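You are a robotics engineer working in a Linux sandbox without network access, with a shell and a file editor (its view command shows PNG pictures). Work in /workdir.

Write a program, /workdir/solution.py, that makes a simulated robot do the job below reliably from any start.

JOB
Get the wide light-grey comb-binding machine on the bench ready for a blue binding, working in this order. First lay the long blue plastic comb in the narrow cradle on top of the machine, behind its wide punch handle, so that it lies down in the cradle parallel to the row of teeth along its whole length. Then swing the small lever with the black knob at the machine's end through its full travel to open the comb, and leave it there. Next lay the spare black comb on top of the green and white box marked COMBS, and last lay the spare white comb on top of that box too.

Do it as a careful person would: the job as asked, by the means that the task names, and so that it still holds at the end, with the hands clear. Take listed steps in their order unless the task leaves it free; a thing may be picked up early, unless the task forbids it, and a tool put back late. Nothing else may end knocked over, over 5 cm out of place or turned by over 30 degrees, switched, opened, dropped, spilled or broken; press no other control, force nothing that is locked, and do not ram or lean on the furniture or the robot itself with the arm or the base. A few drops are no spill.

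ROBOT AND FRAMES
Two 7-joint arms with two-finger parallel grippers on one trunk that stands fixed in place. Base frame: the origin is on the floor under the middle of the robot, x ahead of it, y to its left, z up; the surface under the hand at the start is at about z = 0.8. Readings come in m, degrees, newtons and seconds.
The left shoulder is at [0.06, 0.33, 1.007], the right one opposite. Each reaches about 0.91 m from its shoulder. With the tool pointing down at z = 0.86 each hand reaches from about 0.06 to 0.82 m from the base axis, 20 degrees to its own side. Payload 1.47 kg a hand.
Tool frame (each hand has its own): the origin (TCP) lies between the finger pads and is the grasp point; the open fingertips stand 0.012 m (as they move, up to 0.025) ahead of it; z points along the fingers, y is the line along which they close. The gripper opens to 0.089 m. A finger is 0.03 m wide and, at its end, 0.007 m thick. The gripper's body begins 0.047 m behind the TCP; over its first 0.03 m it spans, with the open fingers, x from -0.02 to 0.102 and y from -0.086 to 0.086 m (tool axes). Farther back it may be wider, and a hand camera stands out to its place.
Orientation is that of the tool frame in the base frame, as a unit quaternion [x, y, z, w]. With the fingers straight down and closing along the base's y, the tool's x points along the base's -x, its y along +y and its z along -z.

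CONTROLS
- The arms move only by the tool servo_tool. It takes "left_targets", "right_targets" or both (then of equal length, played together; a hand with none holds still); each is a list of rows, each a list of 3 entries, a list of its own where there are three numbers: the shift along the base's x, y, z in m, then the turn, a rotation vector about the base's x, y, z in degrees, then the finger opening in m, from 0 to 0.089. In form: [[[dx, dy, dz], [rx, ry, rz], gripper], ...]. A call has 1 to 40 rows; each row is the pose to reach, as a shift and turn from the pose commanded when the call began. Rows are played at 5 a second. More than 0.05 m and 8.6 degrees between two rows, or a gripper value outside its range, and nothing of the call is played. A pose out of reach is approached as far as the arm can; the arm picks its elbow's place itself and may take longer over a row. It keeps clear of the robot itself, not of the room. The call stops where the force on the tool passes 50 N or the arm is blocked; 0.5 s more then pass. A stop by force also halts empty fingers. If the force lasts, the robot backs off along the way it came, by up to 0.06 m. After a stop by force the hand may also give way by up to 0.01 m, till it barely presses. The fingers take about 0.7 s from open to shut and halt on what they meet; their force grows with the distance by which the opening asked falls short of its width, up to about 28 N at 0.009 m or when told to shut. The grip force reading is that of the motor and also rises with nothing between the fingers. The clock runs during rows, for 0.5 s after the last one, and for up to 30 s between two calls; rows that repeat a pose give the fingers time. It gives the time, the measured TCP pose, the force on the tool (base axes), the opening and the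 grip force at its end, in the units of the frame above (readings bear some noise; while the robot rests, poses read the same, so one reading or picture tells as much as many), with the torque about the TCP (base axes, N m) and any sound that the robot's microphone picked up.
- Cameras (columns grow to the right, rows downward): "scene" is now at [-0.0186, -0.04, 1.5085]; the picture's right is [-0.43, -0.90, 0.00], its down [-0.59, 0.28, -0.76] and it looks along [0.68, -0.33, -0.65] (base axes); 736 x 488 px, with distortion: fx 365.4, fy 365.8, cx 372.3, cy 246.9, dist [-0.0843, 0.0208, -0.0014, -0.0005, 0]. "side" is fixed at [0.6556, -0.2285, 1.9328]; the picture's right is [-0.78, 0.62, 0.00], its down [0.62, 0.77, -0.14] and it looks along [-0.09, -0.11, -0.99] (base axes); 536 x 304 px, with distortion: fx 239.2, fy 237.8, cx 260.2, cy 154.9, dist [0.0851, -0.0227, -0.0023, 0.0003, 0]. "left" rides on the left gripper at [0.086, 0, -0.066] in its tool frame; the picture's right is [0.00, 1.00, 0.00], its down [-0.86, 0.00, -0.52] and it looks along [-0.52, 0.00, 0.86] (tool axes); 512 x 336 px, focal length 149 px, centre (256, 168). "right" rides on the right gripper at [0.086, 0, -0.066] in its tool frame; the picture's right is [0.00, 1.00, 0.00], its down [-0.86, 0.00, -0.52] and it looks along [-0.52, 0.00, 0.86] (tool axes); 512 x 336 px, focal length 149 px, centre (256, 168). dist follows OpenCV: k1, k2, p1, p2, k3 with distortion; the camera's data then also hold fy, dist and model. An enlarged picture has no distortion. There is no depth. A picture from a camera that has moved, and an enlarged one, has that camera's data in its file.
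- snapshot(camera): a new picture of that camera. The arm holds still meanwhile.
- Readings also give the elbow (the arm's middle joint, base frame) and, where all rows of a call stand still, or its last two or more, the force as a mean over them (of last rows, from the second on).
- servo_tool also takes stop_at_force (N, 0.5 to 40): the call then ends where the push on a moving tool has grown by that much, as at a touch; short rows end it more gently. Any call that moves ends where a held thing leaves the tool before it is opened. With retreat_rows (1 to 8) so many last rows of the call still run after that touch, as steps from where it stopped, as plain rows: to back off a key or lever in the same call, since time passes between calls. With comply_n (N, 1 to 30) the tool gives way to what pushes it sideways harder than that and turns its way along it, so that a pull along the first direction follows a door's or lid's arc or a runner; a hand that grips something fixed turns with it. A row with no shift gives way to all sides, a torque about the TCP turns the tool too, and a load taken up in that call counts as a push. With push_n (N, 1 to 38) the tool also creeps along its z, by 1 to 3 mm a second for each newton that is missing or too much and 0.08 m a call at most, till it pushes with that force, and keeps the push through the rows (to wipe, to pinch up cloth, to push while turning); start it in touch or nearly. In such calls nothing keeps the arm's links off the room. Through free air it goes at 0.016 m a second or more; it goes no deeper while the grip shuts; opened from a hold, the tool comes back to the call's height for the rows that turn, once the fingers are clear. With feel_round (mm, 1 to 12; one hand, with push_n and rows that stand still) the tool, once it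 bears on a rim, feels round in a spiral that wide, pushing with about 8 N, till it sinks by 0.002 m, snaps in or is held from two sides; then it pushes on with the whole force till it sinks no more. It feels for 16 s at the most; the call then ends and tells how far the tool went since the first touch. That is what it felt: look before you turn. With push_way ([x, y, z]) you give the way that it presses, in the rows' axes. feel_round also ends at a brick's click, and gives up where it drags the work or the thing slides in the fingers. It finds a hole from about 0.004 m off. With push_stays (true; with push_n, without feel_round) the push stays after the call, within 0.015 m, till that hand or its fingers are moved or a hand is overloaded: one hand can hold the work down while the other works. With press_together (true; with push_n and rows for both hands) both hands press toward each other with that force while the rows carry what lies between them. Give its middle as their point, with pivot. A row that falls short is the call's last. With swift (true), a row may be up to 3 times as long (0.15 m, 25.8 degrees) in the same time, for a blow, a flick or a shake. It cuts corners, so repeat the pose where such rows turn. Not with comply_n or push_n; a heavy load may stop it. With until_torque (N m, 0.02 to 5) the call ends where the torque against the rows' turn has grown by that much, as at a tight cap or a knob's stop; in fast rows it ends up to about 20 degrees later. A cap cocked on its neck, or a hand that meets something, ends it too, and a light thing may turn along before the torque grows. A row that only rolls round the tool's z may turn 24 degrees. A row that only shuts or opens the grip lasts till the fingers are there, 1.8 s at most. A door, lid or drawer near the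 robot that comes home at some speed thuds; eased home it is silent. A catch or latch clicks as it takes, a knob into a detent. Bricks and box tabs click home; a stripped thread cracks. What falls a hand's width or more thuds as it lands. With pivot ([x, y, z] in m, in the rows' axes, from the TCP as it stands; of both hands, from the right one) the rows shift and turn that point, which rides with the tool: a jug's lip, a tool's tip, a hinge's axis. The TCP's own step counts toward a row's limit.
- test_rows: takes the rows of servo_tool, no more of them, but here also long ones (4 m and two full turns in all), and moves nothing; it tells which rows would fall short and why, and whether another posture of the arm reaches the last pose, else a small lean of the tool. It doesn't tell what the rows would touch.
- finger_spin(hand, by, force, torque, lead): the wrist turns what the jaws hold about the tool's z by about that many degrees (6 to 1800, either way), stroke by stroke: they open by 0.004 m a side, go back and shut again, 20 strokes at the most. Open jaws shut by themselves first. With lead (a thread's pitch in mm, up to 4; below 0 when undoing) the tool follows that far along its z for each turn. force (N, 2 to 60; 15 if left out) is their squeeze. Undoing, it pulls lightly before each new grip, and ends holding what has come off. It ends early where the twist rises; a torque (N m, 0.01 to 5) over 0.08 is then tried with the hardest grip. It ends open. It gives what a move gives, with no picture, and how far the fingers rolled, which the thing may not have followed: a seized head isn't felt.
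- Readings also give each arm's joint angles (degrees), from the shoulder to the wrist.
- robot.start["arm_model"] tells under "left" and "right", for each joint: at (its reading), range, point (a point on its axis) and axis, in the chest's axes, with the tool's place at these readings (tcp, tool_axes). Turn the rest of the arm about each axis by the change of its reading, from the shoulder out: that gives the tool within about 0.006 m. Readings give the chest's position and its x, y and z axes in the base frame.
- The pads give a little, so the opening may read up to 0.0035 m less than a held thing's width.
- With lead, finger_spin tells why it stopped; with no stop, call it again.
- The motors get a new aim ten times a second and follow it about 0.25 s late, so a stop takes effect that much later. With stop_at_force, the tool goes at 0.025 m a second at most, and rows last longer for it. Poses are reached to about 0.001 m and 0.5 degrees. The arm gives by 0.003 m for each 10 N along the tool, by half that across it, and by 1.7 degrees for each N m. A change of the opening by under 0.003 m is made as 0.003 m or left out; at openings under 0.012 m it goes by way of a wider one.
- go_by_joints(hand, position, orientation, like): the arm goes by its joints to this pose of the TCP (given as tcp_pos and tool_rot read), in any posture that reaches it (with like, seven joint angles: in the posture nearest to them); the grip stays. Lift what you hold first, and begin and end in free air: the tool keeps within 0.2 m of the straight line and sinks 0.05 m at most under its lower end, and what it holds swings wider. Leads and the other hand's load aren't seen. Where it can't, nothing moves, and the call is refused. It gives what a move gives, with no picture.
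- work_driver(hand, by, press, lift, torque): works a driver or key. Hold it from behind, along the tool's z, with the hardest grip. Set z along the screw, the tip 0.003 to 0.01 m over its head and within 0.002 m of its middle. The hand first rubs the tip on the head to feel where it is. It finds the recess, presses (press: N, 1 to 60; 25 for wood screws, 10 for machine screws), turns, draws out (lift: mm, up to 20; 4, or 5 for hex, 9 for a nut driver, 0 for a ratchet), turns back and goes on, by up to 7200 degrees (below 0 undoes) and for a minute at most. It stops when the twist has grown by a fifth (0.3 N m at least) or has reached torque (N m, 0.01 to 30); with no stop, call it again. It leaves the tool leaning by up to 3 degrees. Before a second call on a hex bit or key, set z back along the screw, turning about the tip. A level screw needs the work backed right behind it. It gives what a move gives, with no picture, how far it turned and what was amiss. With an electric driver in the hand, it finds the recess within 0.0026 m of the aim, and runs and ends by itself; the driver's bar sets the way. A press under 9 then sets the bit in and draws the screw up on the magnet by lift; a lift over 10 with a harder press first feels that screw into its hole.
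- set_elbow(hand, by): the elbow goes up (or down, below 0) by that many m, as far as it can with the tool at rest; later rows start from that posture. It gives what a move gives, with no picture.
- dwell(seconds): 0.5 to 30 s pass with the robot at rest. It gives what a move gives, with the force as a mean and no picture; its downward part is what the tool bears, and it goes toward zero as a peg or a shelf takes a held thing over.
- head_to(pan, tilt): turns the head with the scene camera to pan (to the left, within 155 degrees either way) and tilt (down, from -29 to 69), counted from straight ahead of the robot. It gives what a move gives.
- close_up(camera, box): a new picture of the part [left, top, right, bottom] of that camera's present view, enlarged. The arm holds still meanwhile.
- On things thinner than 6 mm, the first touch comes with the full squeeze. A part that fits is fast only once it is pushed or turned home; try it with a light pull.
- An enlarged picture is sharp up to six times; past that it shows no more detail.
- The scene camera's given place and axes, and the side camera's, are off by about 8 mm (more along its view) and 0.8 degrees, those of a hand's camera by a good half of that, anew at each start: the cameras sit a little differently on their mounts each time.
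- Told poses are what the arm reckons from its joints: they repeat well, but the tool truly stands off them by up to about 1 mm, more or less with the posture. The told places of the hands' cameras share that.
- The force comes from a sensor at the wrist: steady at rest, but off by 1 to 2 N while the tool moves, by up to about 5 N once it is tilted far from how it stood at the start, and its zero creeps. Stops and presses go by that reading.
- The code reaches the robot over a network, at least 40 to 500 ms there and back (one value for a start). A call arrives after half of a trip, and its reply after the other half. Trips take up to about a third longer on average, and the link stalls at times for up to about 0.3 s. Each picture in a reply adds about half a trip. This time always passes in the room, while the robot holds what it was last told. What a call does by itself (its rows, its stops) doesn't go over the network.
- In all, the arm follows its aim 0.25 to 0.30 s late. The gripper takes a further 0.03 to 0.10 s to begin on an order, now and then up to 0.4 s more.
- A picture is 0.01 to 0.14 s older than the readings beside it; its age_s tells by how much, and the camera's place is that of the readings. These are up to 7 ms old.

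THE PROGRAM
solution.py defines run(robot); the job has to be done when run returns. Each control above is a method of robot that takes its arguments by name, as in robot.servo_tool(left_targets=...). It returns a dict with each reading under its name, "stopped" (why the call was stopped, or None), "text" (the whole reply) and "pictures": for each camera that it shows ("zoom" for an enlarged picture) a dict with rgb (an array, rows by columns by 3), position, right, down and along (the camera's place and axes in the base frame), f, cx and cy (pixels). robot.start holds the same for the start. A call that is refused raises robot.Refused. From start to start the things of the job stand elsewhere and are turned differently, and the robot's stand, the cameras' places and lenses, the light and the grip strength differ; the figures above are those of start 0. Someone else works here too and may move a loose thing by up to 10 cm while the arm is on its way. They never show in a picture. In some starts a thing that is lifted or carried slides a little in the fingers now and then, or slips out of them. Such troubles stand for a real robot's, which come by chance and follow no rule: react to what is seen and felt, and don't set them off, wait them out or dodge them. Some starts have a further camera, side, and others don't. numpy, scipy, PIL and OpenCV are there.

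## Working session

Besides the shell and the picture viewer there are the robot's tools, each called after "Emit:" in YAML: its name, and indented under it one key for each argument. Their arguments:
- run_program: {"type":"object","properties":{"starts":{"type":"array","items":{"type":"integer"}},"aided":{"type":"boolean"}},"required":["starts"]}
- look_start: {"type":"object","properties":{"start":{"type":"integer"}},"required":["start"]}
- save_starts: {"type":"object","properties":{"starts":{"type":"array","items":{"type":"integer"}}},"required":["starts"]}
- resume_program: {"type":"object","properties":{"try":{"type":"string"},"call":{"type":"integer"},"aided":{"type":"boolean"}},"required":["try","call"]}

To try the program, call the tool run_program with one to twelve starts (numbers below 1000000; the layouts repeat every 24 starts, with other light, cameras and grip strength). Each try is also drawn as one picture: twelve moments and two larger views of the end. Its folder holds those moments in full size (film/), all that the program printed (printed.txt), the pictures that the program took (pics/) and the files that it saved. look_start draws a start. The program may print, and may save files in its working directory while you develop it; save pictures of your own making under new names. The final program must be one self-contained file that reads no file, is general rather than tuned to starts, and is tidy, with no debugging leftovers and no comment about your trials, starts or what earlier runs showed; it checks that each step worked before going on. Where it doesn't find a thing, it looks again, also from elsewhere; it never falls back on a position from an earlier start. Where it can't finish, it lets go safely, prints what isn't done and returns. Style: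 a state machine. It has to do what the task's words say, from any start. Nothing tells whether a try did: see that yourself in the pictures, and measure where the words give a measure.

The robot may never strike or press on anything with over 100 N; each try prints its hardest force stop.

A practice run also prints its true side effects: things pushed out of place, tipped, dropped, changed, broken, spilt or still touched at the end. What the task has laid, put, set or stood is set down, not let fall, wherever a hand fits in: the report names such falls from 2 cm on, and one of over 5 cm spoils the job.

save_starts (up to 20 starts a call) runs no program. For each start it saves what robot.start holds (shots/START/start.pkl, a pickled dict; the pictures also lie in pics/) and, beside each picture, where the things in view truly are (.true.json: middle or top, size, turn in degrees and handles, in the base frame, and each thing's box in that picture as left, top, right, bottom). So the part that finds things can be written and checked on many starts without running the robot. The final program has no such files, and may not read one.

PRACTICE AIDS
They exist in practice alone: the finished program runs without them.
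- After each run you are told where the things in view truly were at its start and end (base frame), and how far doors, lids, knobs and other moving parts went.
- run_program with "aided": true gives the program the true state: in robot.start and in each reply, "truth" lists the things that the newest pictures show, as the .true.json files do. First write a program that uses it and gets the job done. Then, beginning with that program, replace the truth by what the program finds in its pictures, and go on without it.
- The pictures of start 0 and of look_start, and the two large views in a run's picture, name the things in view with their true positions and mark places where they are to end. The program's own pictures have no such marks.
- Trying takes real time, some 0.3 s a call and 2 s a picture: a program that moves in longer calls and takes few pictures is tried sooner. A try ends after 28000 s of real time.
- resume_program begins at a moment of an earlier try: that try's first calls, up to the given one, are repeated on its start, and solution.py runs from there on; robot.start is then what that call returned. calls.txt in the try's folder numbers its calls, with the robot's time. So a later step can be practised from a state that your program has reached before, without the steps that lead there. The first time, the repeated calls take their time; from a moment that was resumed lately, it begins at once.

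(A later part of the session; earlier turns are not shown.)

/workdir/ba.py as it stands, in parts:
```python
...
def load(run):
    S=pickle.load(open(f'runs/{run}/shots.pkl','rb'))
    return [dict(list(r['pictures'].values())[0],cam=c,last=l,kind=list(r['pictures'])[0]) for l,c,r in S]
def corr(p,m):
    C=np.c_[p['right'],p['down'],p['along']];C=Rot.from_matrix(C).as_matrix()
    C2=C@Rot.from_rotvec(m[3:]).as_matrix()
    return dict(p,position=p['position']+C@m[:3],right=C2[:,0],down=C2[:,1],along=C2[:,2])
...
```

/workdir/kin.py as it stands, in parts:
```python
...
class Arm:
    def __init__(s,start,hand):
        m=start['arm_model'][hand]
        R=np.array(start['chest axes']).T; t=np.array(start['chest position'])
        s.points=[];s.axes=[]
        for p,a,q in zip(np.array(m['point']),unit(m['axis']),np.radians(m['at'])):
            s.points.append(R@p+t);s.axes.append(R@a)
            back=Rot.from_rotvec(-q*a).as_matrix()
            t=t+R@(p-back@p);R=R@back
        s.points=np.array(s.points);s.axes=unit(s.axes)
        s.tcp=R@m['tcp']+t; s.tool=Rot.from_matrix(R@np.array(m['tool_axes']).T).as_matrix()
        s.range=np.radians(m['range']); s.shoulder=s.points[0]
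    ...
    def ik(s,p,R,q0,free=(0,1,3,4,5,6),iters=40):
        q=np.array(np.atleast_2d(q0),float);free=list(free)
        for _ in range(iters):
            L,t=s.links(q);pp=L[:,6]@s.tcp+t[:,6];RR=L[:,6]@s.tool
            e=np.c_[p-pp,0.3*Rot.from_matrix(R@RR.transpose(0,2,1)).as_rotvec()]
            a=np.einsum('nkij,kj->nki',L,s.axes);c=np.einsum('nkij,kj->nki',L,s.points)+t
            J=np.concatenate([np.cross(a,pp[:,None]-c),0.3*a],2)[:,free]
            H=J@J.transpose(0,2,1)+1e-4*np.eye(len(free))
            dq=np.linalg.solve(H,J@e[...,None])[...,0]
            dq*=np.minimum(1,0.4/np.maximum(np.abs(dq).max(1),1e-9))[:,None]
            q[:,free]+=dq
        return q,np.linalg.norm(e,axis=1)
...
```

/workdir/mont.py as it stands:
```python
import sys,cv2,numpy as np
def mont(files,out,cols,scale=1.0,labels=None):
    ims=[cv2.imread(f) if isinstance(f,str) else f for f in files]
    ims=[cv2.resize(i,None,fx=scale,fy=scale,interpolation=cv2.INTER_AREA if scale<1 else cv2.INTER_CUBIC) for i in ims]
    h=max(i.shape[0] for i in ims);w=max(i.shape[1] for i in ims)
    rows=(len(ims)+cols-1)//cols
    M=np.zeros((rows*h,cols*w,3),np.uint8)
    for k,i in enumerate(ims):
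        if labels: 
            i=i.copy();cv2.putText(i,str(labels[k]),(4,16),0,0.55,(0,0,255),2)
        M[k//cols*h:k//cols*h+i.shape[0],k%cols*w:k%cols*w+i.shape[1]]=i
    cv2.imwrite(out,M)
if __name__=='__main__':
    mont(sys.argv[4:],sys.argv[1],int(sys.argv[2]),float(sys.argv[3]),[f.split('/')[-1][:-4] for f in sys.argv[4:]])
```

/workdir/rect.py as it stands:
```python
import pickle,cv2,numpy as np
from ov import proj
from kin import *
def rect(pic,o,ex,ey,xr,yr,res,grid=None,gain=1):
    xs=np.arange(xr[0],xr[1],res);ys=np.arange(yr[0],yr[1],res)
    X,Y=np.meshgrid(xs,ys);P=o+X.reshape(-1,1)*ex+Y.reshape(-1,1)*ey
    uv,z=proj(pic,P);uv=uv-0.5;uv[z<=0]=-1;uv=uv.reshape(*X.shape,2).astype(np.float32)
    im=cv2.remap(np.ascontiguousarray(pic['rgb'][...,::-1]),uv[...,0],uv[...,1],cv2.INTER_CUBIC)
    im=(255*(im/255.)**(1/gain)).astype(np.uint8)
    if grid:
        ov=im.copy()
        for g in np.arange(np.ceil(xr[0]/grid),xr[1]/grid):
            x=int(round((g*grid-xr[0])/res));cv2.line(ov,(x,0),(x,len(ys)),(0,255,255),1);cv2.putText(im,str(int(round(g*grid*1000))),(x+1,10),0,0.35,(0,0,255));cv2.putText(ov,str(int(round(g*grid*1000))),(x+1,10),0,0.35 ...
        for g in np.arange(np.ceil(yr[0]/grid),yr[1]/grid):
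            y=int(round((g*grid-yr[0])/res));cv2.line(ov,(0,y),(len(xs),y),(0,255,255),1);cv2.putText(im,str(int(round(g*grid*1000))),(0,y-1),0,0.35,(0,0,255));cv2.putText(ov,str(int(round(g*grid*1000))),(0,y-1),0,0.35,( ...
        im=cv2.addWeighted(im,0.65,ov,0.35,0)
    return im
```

View /workdir/v/a.png

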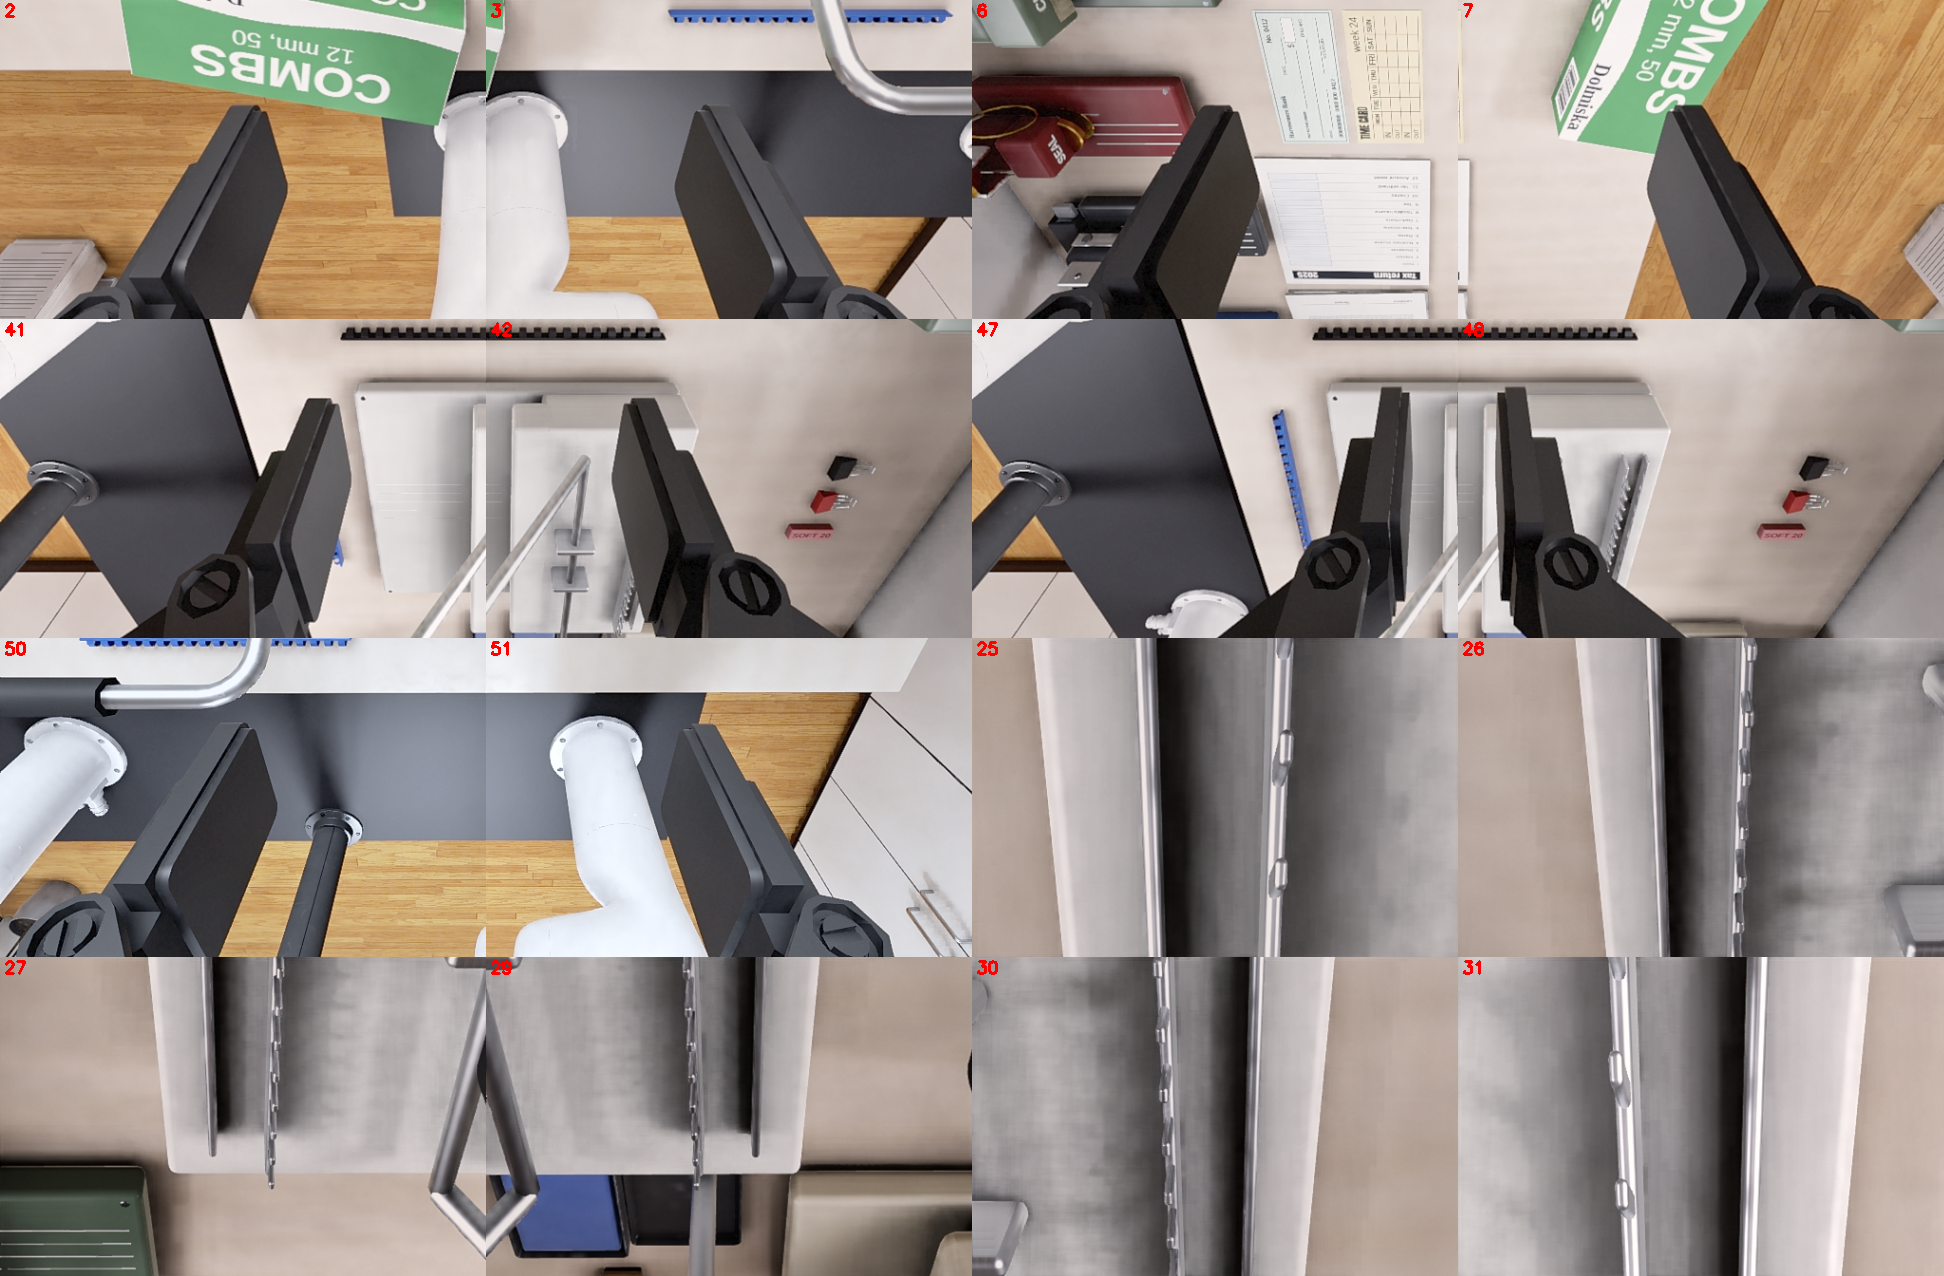

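```bash
cd /workdir; cat > meas.py <<'E'
from ba import *
from rect import rect
from mont import mont
V=load('007_start2');M=pickle.load(open('mount2.pkl','rb'))
for h in M: M[h][:3]+=np.array([0,-0.52,0.86])*0.002
V=[corr(p,M[p['cam']]) if p['cam'] in M else p for p in V]
X,Y,Z=np.eye(3);O=np.array([0.6,0.05,0])
E
python3 - <<'E'
from meas import *
ims=[rect(V[39],O+[-0.009,0,0],Y,Z,(0.09,0.16),(0.865,0.91),0.00011,0.005)[::1],
 rect(V[39],O+[0.009,0,0],Y,Z,(0.09,0.16),(0.865,0.91),0.00011,0.005),
 rect(V[31],O+[0,0,0.885],Y,X,(0.09,0.16),(-0.0225,0.0225),0.00011,0.005),
 rect(V[73],O+[0,-0.188,0],X,Z,(-0.12,0.08),(0.83,0.97),0.00032,0.01),
 rect(V[69],O+[0,-0.188,0],X,Z,(-0.12,0.08),(0.83,0.97),0.00032,0.01),
 rect(V[61],O+[-0.01,0,0],Y,Z,(-0.28,-0.08),(0.83,0.97),0.00032,0.01)]
mont(ims,'v/a.png',3)
ims=[rect(V[21],O+[0,0,0.875],Y,X,(-0.22,0.22),(-0.2,0.06),0.00047,0.02),rect(V[22],O+[0,0,0.875],Y,X,(-0.22,0.22),(-0.2,0.06),0.00047,0.02),
rect(V[77],O+[0,0,1.058],Y,X,(-0.22,0.22),(-0.29,-0.13),0.00047,0.02),rect(V[18],O+[0,0,1.058],Y,X,(-0.22,0.22),(-0.29,-0.13),0.00047,0.02)]
ims[2]=np.vstack([ims[2],rect(V[18],O+[0,0,0.82],Y,X,(-0.22,0.22),(-0.29,-0.19),0.00047,0.02)])
ims[3]=np.vstack([ims[3],rect(V[20],O+[0,0,0.82],Y,X,(-0.22,0.22),(-0.29,-0.19),0.00047,0.02)])
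mont(ims,'v/b.png',2)
E
```

```text
(no output)
```

View /workdir/v/a.png

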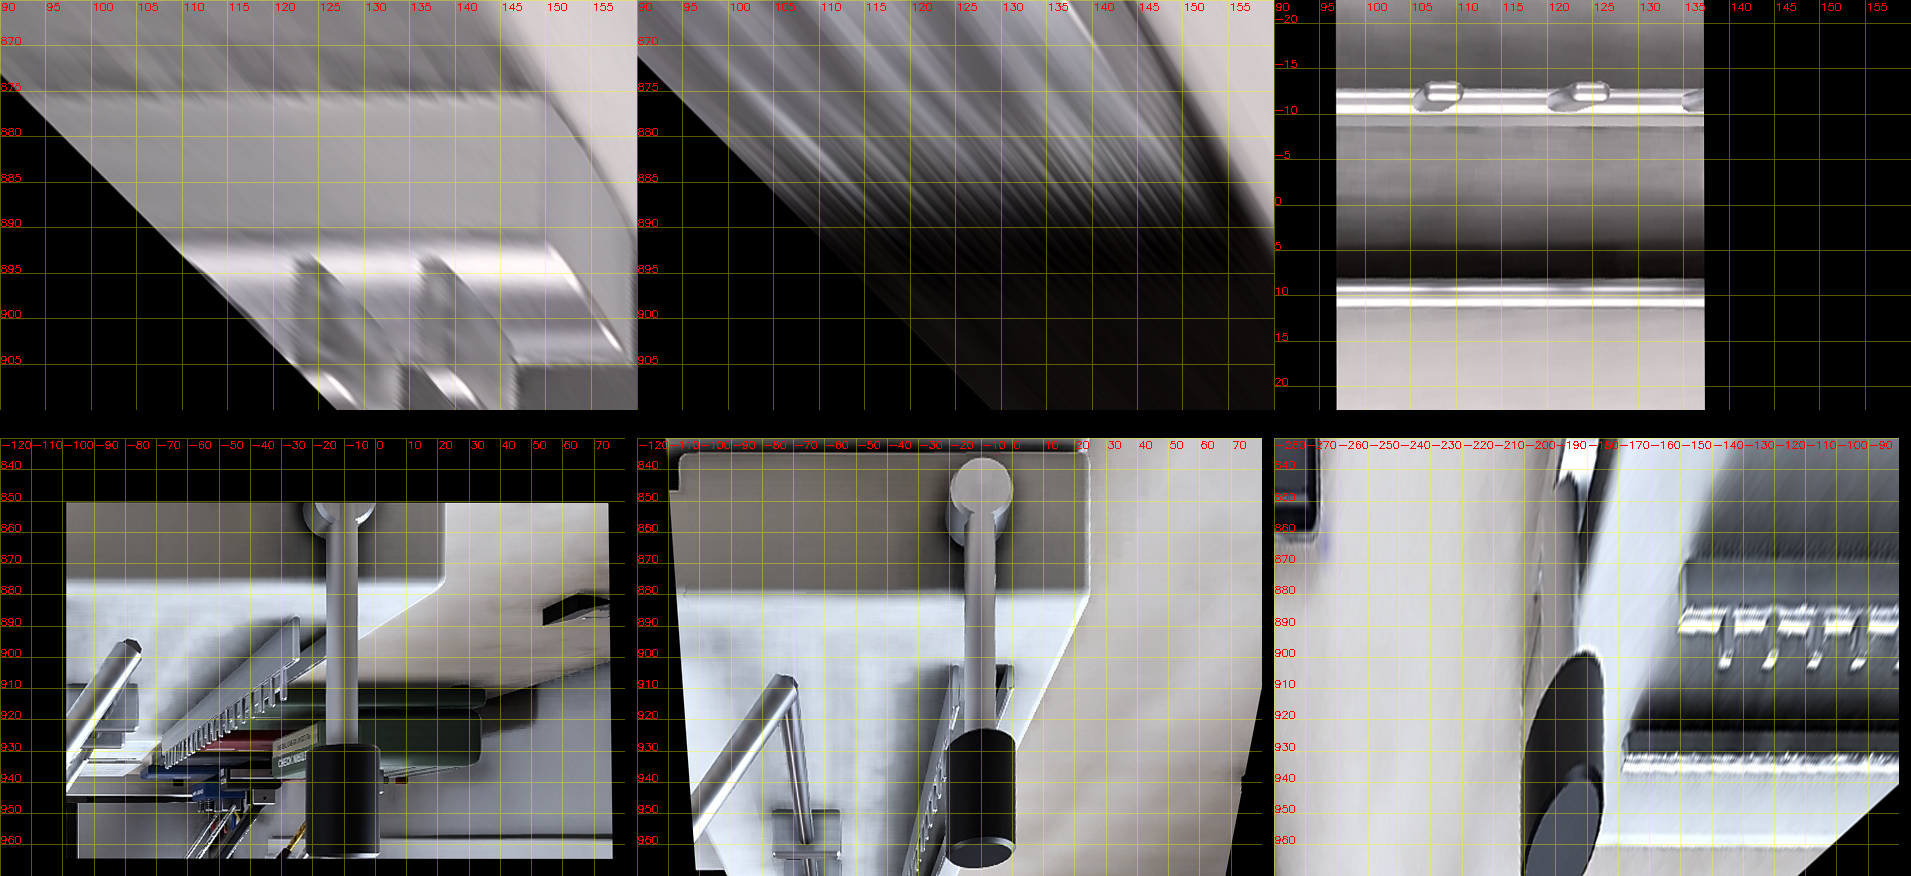

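View /workdir/v/b.png

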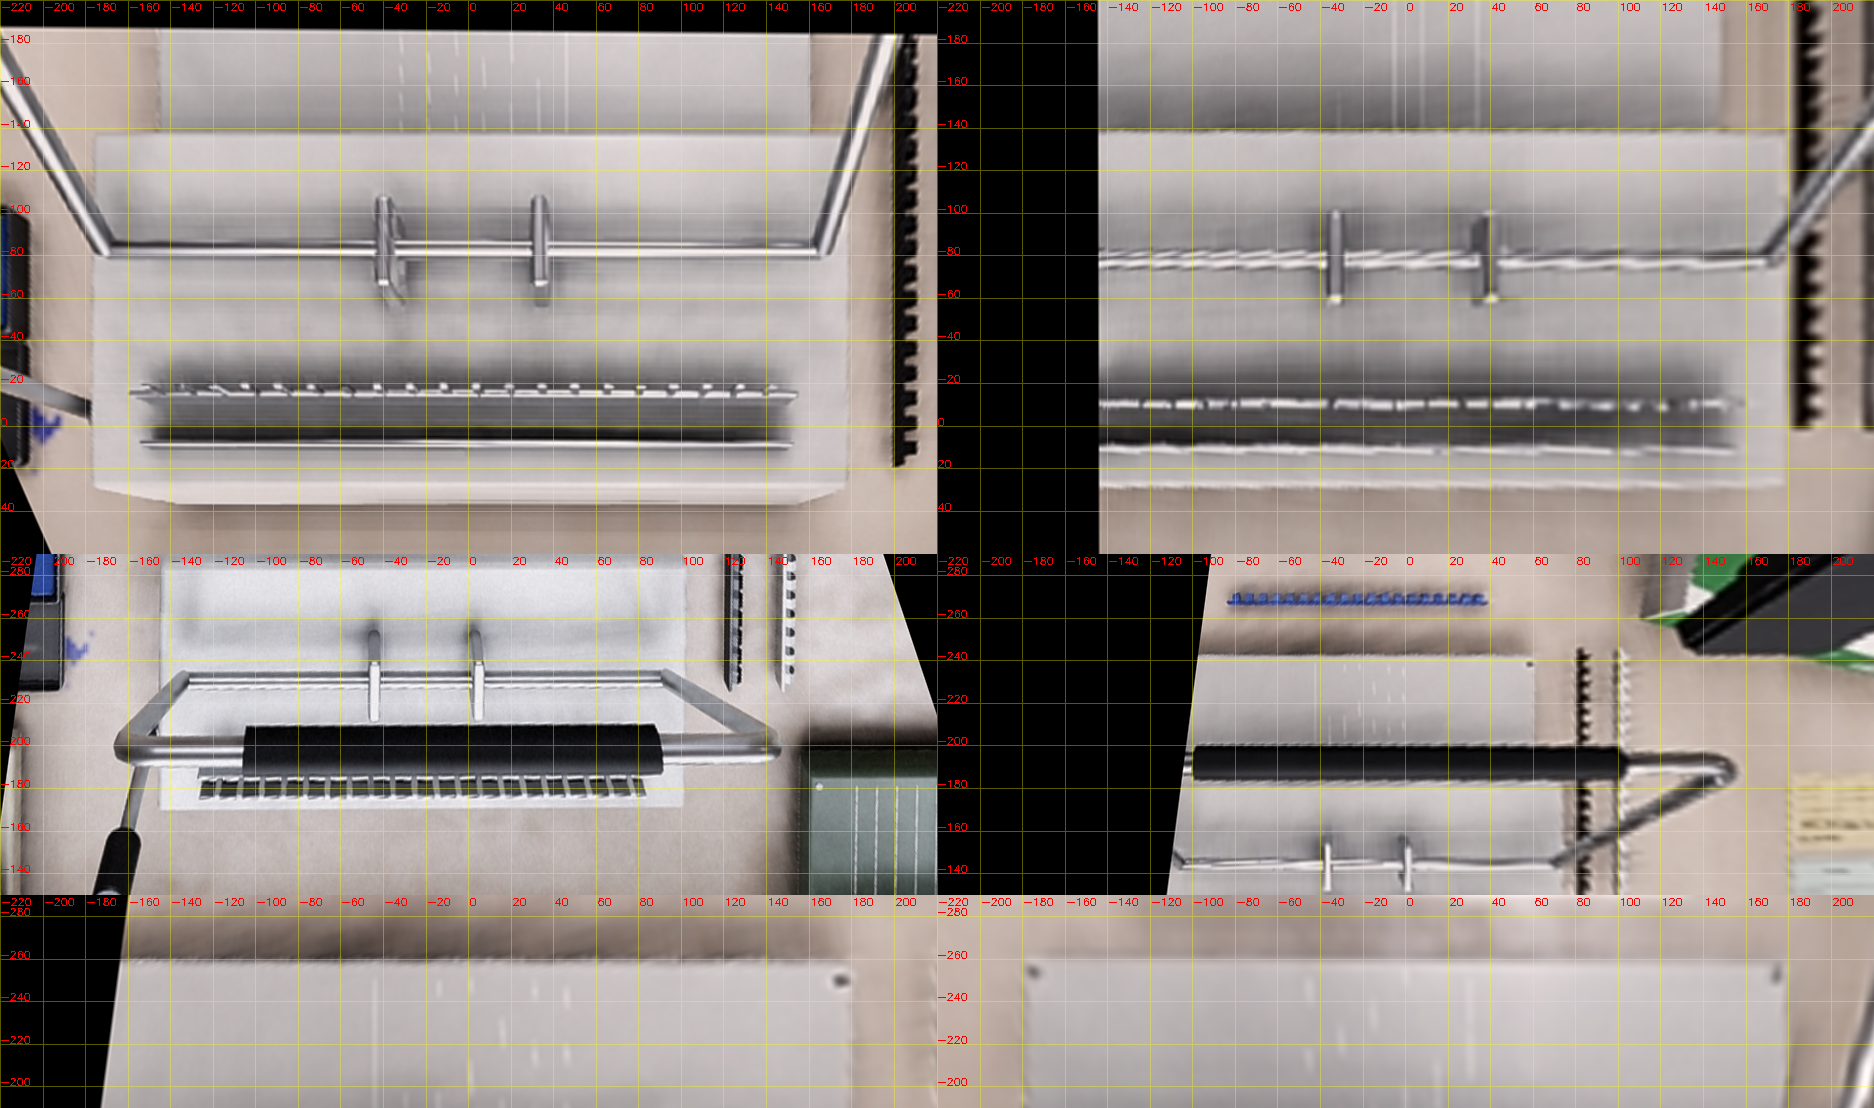

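```bash
cd /workdir
mkdir -p src; cat > src/a_core.py <<'E'
import itertools

import cv2
import numpy as np
from scipy import ndimage, optimize
from scipy.spatial.transform import Rotation

HANDS = ("left", "right")
X, Y, Z = np.eye(3)
BENCH_Z = 0.8
FULL_OPENING = 0.089

# Sizes of the things of the job, in metres.
COMB_LENGTH, COMB_RADIUS, RING_PITCH = 0.276, 0.006, 0.0143
BOX_SIZE = np.array([0.29, 0.12, 0.06])

# The binder's own frame lies on the bench under the middle of the cradle,
# with x towards the binder's back and y along the cradle.
DECK_Z, TRAY_Z, TEETH_Z = 0.075, 0.02, 0.102
TRAY = np.array([[-0.26, -0.18, 0], [0.03, 0.18, TRAY_Z]])
DECK = np.array([[-0.137, -0.176, 0], [0.027, 0.176, DECK_Z]])
TEETH = np.array([[-0.011, -0.15, 0], [-0.008, 0.15, TEETH_Z]])
BACK_RAIL = np.array([[0.008, -0.145, 0], [0.011, 0.145, 0.086]])
PUNCH_GRIP = np.array([[-0.192, -0.1, 0.258], [-0.192, 0.1, 0.258]])
PUNCH_BOW = np.array([[-0.075, -0.16, 0.091], [-0.192, -0.15, 0.258],
                      [-0.192, 0.15, 0.258], [-0.075, 0.16, 0.091]])
LEVER_PIVOT = np.array([-0.01, -0.188, 0.05])
LEVER_TRAVEL = np.radians(70)
KNOB_FROM, KNOB_TO, KNOB_RADIUS = 0.08, 0.115, 0.011

# Capsules round the right arm held straight up: link, two ends from the shoulder, radius.
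LINK_CAPSULES = [
    (0, (0, 0, -0.26), (0, 0, 0), 0.052), (0, (0, -0.02, 0), (0, 0.03, 0), 0.052),
    (1, (0, 0.065, 0), (0, 0.06, 0.08), 0.05), (1, (0, 0.06, 0.08), (0, 0, 0.17), 0.048),
    (2, (0, 0, 0.19), (0.052, 0, 0.293), 0.05), (2, (0.052, -0.07, 0.293), (0.052, 0.02, 0.293), 0.048),
    (3, (0.052, -0.07, 0.293), (-0.025, -0.06, 0.37), 0.042), (3, (-0.025, 0, 0.38), (-0.025, 0, 0.49), 0.046),
    (4, (-0.025, 0, 0.49), (-0.025, -0.06, 0.56), 0.035), (4, (-0.025, -0.06, 0.56), (-0.025, -0.05, 0.635), 0.036),
    (5, (-0.025, -0.045, 0.635), (-0.025, 0.015, 0.635), 0.042), (5, (-0.025, 0, 0.635), (-0.101, 0, 0.645), 0.042),
    (5, (-0.101, 0, 0.645), (-0.101, 0, 0.73), 0.041)]
LINK_MARGIN = 0.012


class Trouble(Exception):
    """A step could not be carried out."""


# ---------------------------------------------------------------- geometry

def unit(v):
    v = np.asarray(v, float)
    return v / np.linalg.norm(v, axis=-1, keepdims=True)


def turn(vector):
    """Rotation matrix of a rotation vector in radians."""
    return Rotation.from_rotvec(vector).as_matrix()


def turn_between(first, second):
    """Rotation vector, in base axes, that takes one orientation to another."""
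    return Rotation.from_matrix(second @ np.swapaxes(first, -1, -2)).as_rotvec()


def pose(position=(0, 0, 0), axes=np.eye(3)):
    matrix = np.eye(4)
    matrix[:3, :3], matrix[:3, 3] = axes, position
    return matrix


def level_pose(position, yaw):
    return pose(position, turn(yaw * Z))


def yaw_of(frame):
    return np.arctan2(frame[1, 0], frame[0, 0])


def shifted(frames, shift):
    frames = np.array(frames)
    frames[..., :3, 3] += shift
    return frames


def place(frame, points):
    return np.asarray(points, float) @ frame[:3, :3].T + frame[:3, 3]


def local(frame, points):
    return (np.asarray(points, float) - frame[:3, 3]) @ frame[:3, :3]


def lying_pose(middle, direction):
    """Frame of a long thing: x along it and y level."""
    along = unit(direction)
    across = unit(np.cross(Z, along))
    return pose(middle, np.column_stack([along, across, np.cross(along, across)]))


def comb_points(comb, count=2):
    return place(comb, np.outer(np.linspace(-0.5, 0.5, count), COMB_LENGTH * X))


def lever_axis(angle):
    return np.array([-np.sin(angle), 0, np.cos(angle)])


def lever_point(angle, radius):
    return LEVER_PIVOT + radius * lever_axis(angle)


class Block:
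    """An obstacle: a box between two corners in some frame."""

    def __init__(self, frame, corners):
        self.frame = frame
        self.middle, self.half = np.mean(corners, 0), np.ptp(corners, axis=0) / 2

    def distance(self, points):
        out = np.abs(local(self.frame, points) - self.middle) - self.half
        return np.linalg.norm(np.maximum(out, 0), axis=-1) + np.minimum(out.max(-1), 0)


class Rod:
    """An obstacle: a capsule between two points."""

    def __init__(self, ends, radius):
        self.start, self.span, self.radius = np.array(ends[0]), np.subtract(ends[1], ends[0]), radius

    def distance(self, points):
        out = points - self.start
        part = np.clip(out @ self.span / (self.span @ self.span), 0, 1)
        return np.linalg.norm(out - part[..., None] * self.span, axis=-1) - self.radius


# ---------------------------------------------------------------- the robot's shape and reach

def fingertip(opening):
    """How far the fingertips stand ahead of the TCP; the fingers swing on a linkage."""
    return np.sqrt(0.055 ** 2 - (opening / 2 - 0.009) ** 2) - 0.03


def finger_spheres(opening):
    """Spheres (x, y, z, radius) that fill both fingers, in the tool frame."""
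    face, tip = opening / 2, fingertip(opening)
    knuckle = turn(-np.arcsin((face - 0.009) / 0.055) * X) @ [0, 0.019, 0.043] + [0, 0.035, -0.091]
    one = [(x, face + 0.0035, tip - back, 0.0035) for x in (-0.0125, 0, 0.0125) for back in (0.0035, 0.02, 0.037)]
    one += [(0, face + 0.0075, tip - back, 0.007) for back in (0.018, 0.028, 0.038)]
    one += [(0, face + out, tip - back, 0.009) for out, back in ((0.011, 0.046), (0.018, 0.054), (0.026, 0.061))]
    one += [(*knuckle, 0.009)]
    return np.vstack([one, np.multiply(one, [1, -1, 1, 1])])


def hand_spheres(opening, held=None):
    """Spheres round the gripper, its camera and a held comb (given by its pose in the tool frame)."""
    body = [(x, y, -0.062, 0.02) for x in (-0.011, 0.011) for y in (-0.036, 0, 0.036)]
    body += [(0, y, z, 0.043) for y in (-0.016, 0.016) for z in (-0.1, -0.135)]
    body += [(0.086, 0, -0.076, 0.028), (0.055, 0, -0.105, 0.018)]
    parts = [finger_spheres(opening), body]
    if held is not None:
        parts.append(np.column_stack([comb_points(held, 21), np.full(21, COMB_RADIUS)]))
    return np.vstack(parts)


class Arm:
    """Kinematics of one arm. Postures are rows of seven angles in radians."""

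    def __init__(self, start, hand):
        model = start["arm_model"][hand]
        frame = pose(start["chest position"], np.transpose(start["chest axes"]))
        points, axes = [], []
        for point, axis, angle in zip(np.array(model["point"]), unit(model["axis"]), np.radians(model["at"])):
            points.append(place(frame, point))
            axes.append(frame[:3, :3] @ axis)
            back = turn(-angle * axis)
            frame = frame @ pose(point - back @ point, back)
        self.points, self.axes = np.array(points), unit(axes)
        self.tool = frame @ pose(model["tcp"], Rotation.from_matrix(np.transpose(model["tool_axes"])).as_matrix())
        self.limits = np.radians(model["range"])
        self.shoulder, self.sense = self.points[0], np.sign(self.axes[0, 2])
        spheres = [(link, *(centre * [1, self.sense, 1] + self.shoulder), radius + LINK_MARGIN)
                   for link, first, last, radius in LINK_CAPSULES
                   for centre in np.linspace(first, last, int(np.linalg.norm(np.subtract(first, last)) / 0.03) + 2)]
        self.sphere_links, self.spheres = np.array(spheres)[:, 0].astype(int), np.array(spheres)[:, 1:]

    def link_frames(self, postures):
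        """Motion of each link away from the straight posture: posture, link, 4, 4."""
        postures = np.atleast_2d(postures)
        frames = np.zeros((len(postures), 7, 4, 4))
        frames[..., 3, 3] = 1
        frames[..., :3, :3] = turn((postures[..., None] * self.axes).reshape(-1, 3)).reshape(-1, 7, 3, 3)
        frames[..., :3, 3] = self.points - np.einsum("nkij,kj->nki", frames[..., :3, :3], self.points)
        for link in range(1, 7):
            frames[:, link] = frames[:, link - 1] @ frames[:, link]
        return frames

    def tool_poses(self, postures):
        return self.link_frames(postures)[:, 6] @ self.tool

    def upright_postures(self, targets, swivel=0.0):
        """Rough elbow-up postures towards tool poses, as seeds for solve."""
        wrist = targets[:, :3, 3] - 0.247 * targets[:, :3, 2] - self.shoulder
        seeds = np.tile([0, 0.3, 0, 1.5, 0, 1.3, 0], (len(targets), 1))
        seeds[:, 0], seeds[:, 2] = self.sense * np.arctan2(wrist[:, 1], wrist[:, 0]), swivel
        wanted = np.einsum("nji,nj->ni", self.tool_poses(seeds)[:, :3, :3], targets[:, :3, 0])
        seeds[:, 6] = self.sense * np.arctan2(wanted[:, 1], wanted[:, 0])
        return seeds

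    def solve(self, targets, seeds):
        """Postures for tool poses, keeping each seed's third joint, and which of them are usable."""
        postures = np.array(np.broadcast_to(seeds, (len(targets), 7)))
        free, busy = [0, 1, 3, 4, 5, 6], np.arange(len(targets))
        for _ in range(25):
            frames = self.link_frames(postures[busy])
            tools = frames[:, 6] @ self.tool
            error = np.hstack([targets[busy, :3, 3] - tools[:, :3, 3],
                               0.3 * turn_between(tools[:, :3, :3], targets[busy, :3, :3])])
            axes = np.einsum("nkij,kj->nki", frames[..., :3, :3], self.axes)
            points = np.einsum("nkij,kj->nki", frames[..., :3, :3], self.points) + frames[..., :3, 3]
            rates = np.concatenate([np.cross(axes, tools[:, None, :3, 3] - points), 0.3 * axes], 2)[:, free]
            step = np.linalg.solve(rates @ rates.transpose(0, 2, 1) + 1e-4 * np.eye(6), rates @ error[..., None])[..., 0]
            postures[busy[:, None], free] += step / np.maximum(1, np.abs(step).max(1, keepdims=True) / 0.4)
            busy = busy[np.linalg.norm(error, axis=1) > 1e-4]
            if not len(busy):
                break
        slack = np.radians(8)
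        usable = np.all((postures > self.limits[:, 0] + slack) & (postures < self.limits[:, 1] - slack), 1)
        usable &= postures[:, 3] > np.radians(28)
        usable[busy] = False
        return postures, usable

    def link_spheres(self, frames):
        moved = frames[:, self.sphere_links]
        return np.einsum("nkij,kj->nki", moved[..., :3, :3], self.spheres[:, :3]) + moved[..., :3, 3]

    def rods(self, posture, opening):
        """The arm as obstacles, for the other arm to avoid."""
        frames = self.link_frames(posture)[0]
        mirror = np.array([1, self.sense, 1])
        rods = [Rod(place(frames[link], np.array([first, last]) * mirror + self.shoulder), radius + 0.02)
                for link, first, last, radius in LINK_CAPSULES]
        tool = frames[6] @ self.tool
        return rods + [Rod(place(tool, [(0.02, 0, -0.1), (0, 0, -0.04)]), 0.08 + opening / 3)]

    def clearance(self, postures, hand, obstacles):
        """Least gap, for each posture, between the arm with these hand spheres and the obstacles or itself."""
        frames = self.link_frames(postures)
        tools = frames[:, 6] @ self.tool
        links = self.link_spheres(frames)
        moving = self.sphere_links > 0
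        centres = np.concatenate([links[:, moving], hand[:, :3] @ tools[:, :3, :3].transpose(0, 2, 1)
                                  + tools[:, None, :3, 3]], 1)
        radii = np.concatenate([self.spheres[moving, 3], hand[:, 3]])
        gaps = np.min([obstacle.distance(centres) for obstacle in obstacles], 0) - radii
        far = np.concatenate([self.sphere_links[moving] > 3, np.ones(len(hand), bool)])
        column = Rod([self.shoulder - 0.26 * Z, self.shoulder + 0.03 * Z], 0.085)
        return np.minimum(gaps.min(1), (column.distance(centres[:, far]) - radii[far]).min(1))
E
python3 - <<'E'
import pickle,time
exec(open('src/a_core.py').read())
st=pickle.load(open('shots/1/start.pkl','rb'))
arm=Arm(st,'right');B=level_pose([0.6,-0.05,0.8],0)
obs=[Rod(place(B,PUNCH_GRIP),0.009)]+[Rod(place(B,PUNCH_BOW[i:i+2]),0.005) for i in range(3)]
q=np.radians([[33.9,71.6,-29.3,25.5,27.8,85.9,-68.1],[35.6,68.4,-29.7,30.2,27.8,83.7,-69.2],[36.3,69.9,-28.9,34.4,27.4,78.8,-69.8],[32.4,73.2,-24.1,20.9,23.5,86.1,-67.2],[32.2,72.1,-20.2,24.7,19.4,84.0,-66.9],[49.5,62.9,-33.5,32.9,29.6,88.9,-57.8],[33.1,66.7,-31.6,18.0,28.8,97.4,-66.7]])
print(arm.clearance(q,hand_spheres(0.01),obs)+LINK_MARGIN, len(arm.spheres),len(hand_spheres(0.01)),fingertip(0.089),fingertip(0.012))
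from meas import *
im=rect(V[50-1],np.array([0,0,0.74]),Y,X,(-0.5,0.3),(-0.3,0.3),0.0015,0.05,1.5);cv2.imwrite('v/a.png',im)
E
```

```text
[ 0.00366099  0.0178592  -0.00114397 -0.00025628  0.00028603  0.05200955
  0.04112032] 63 44 0.01200892762258994 0.024918120870983926
```

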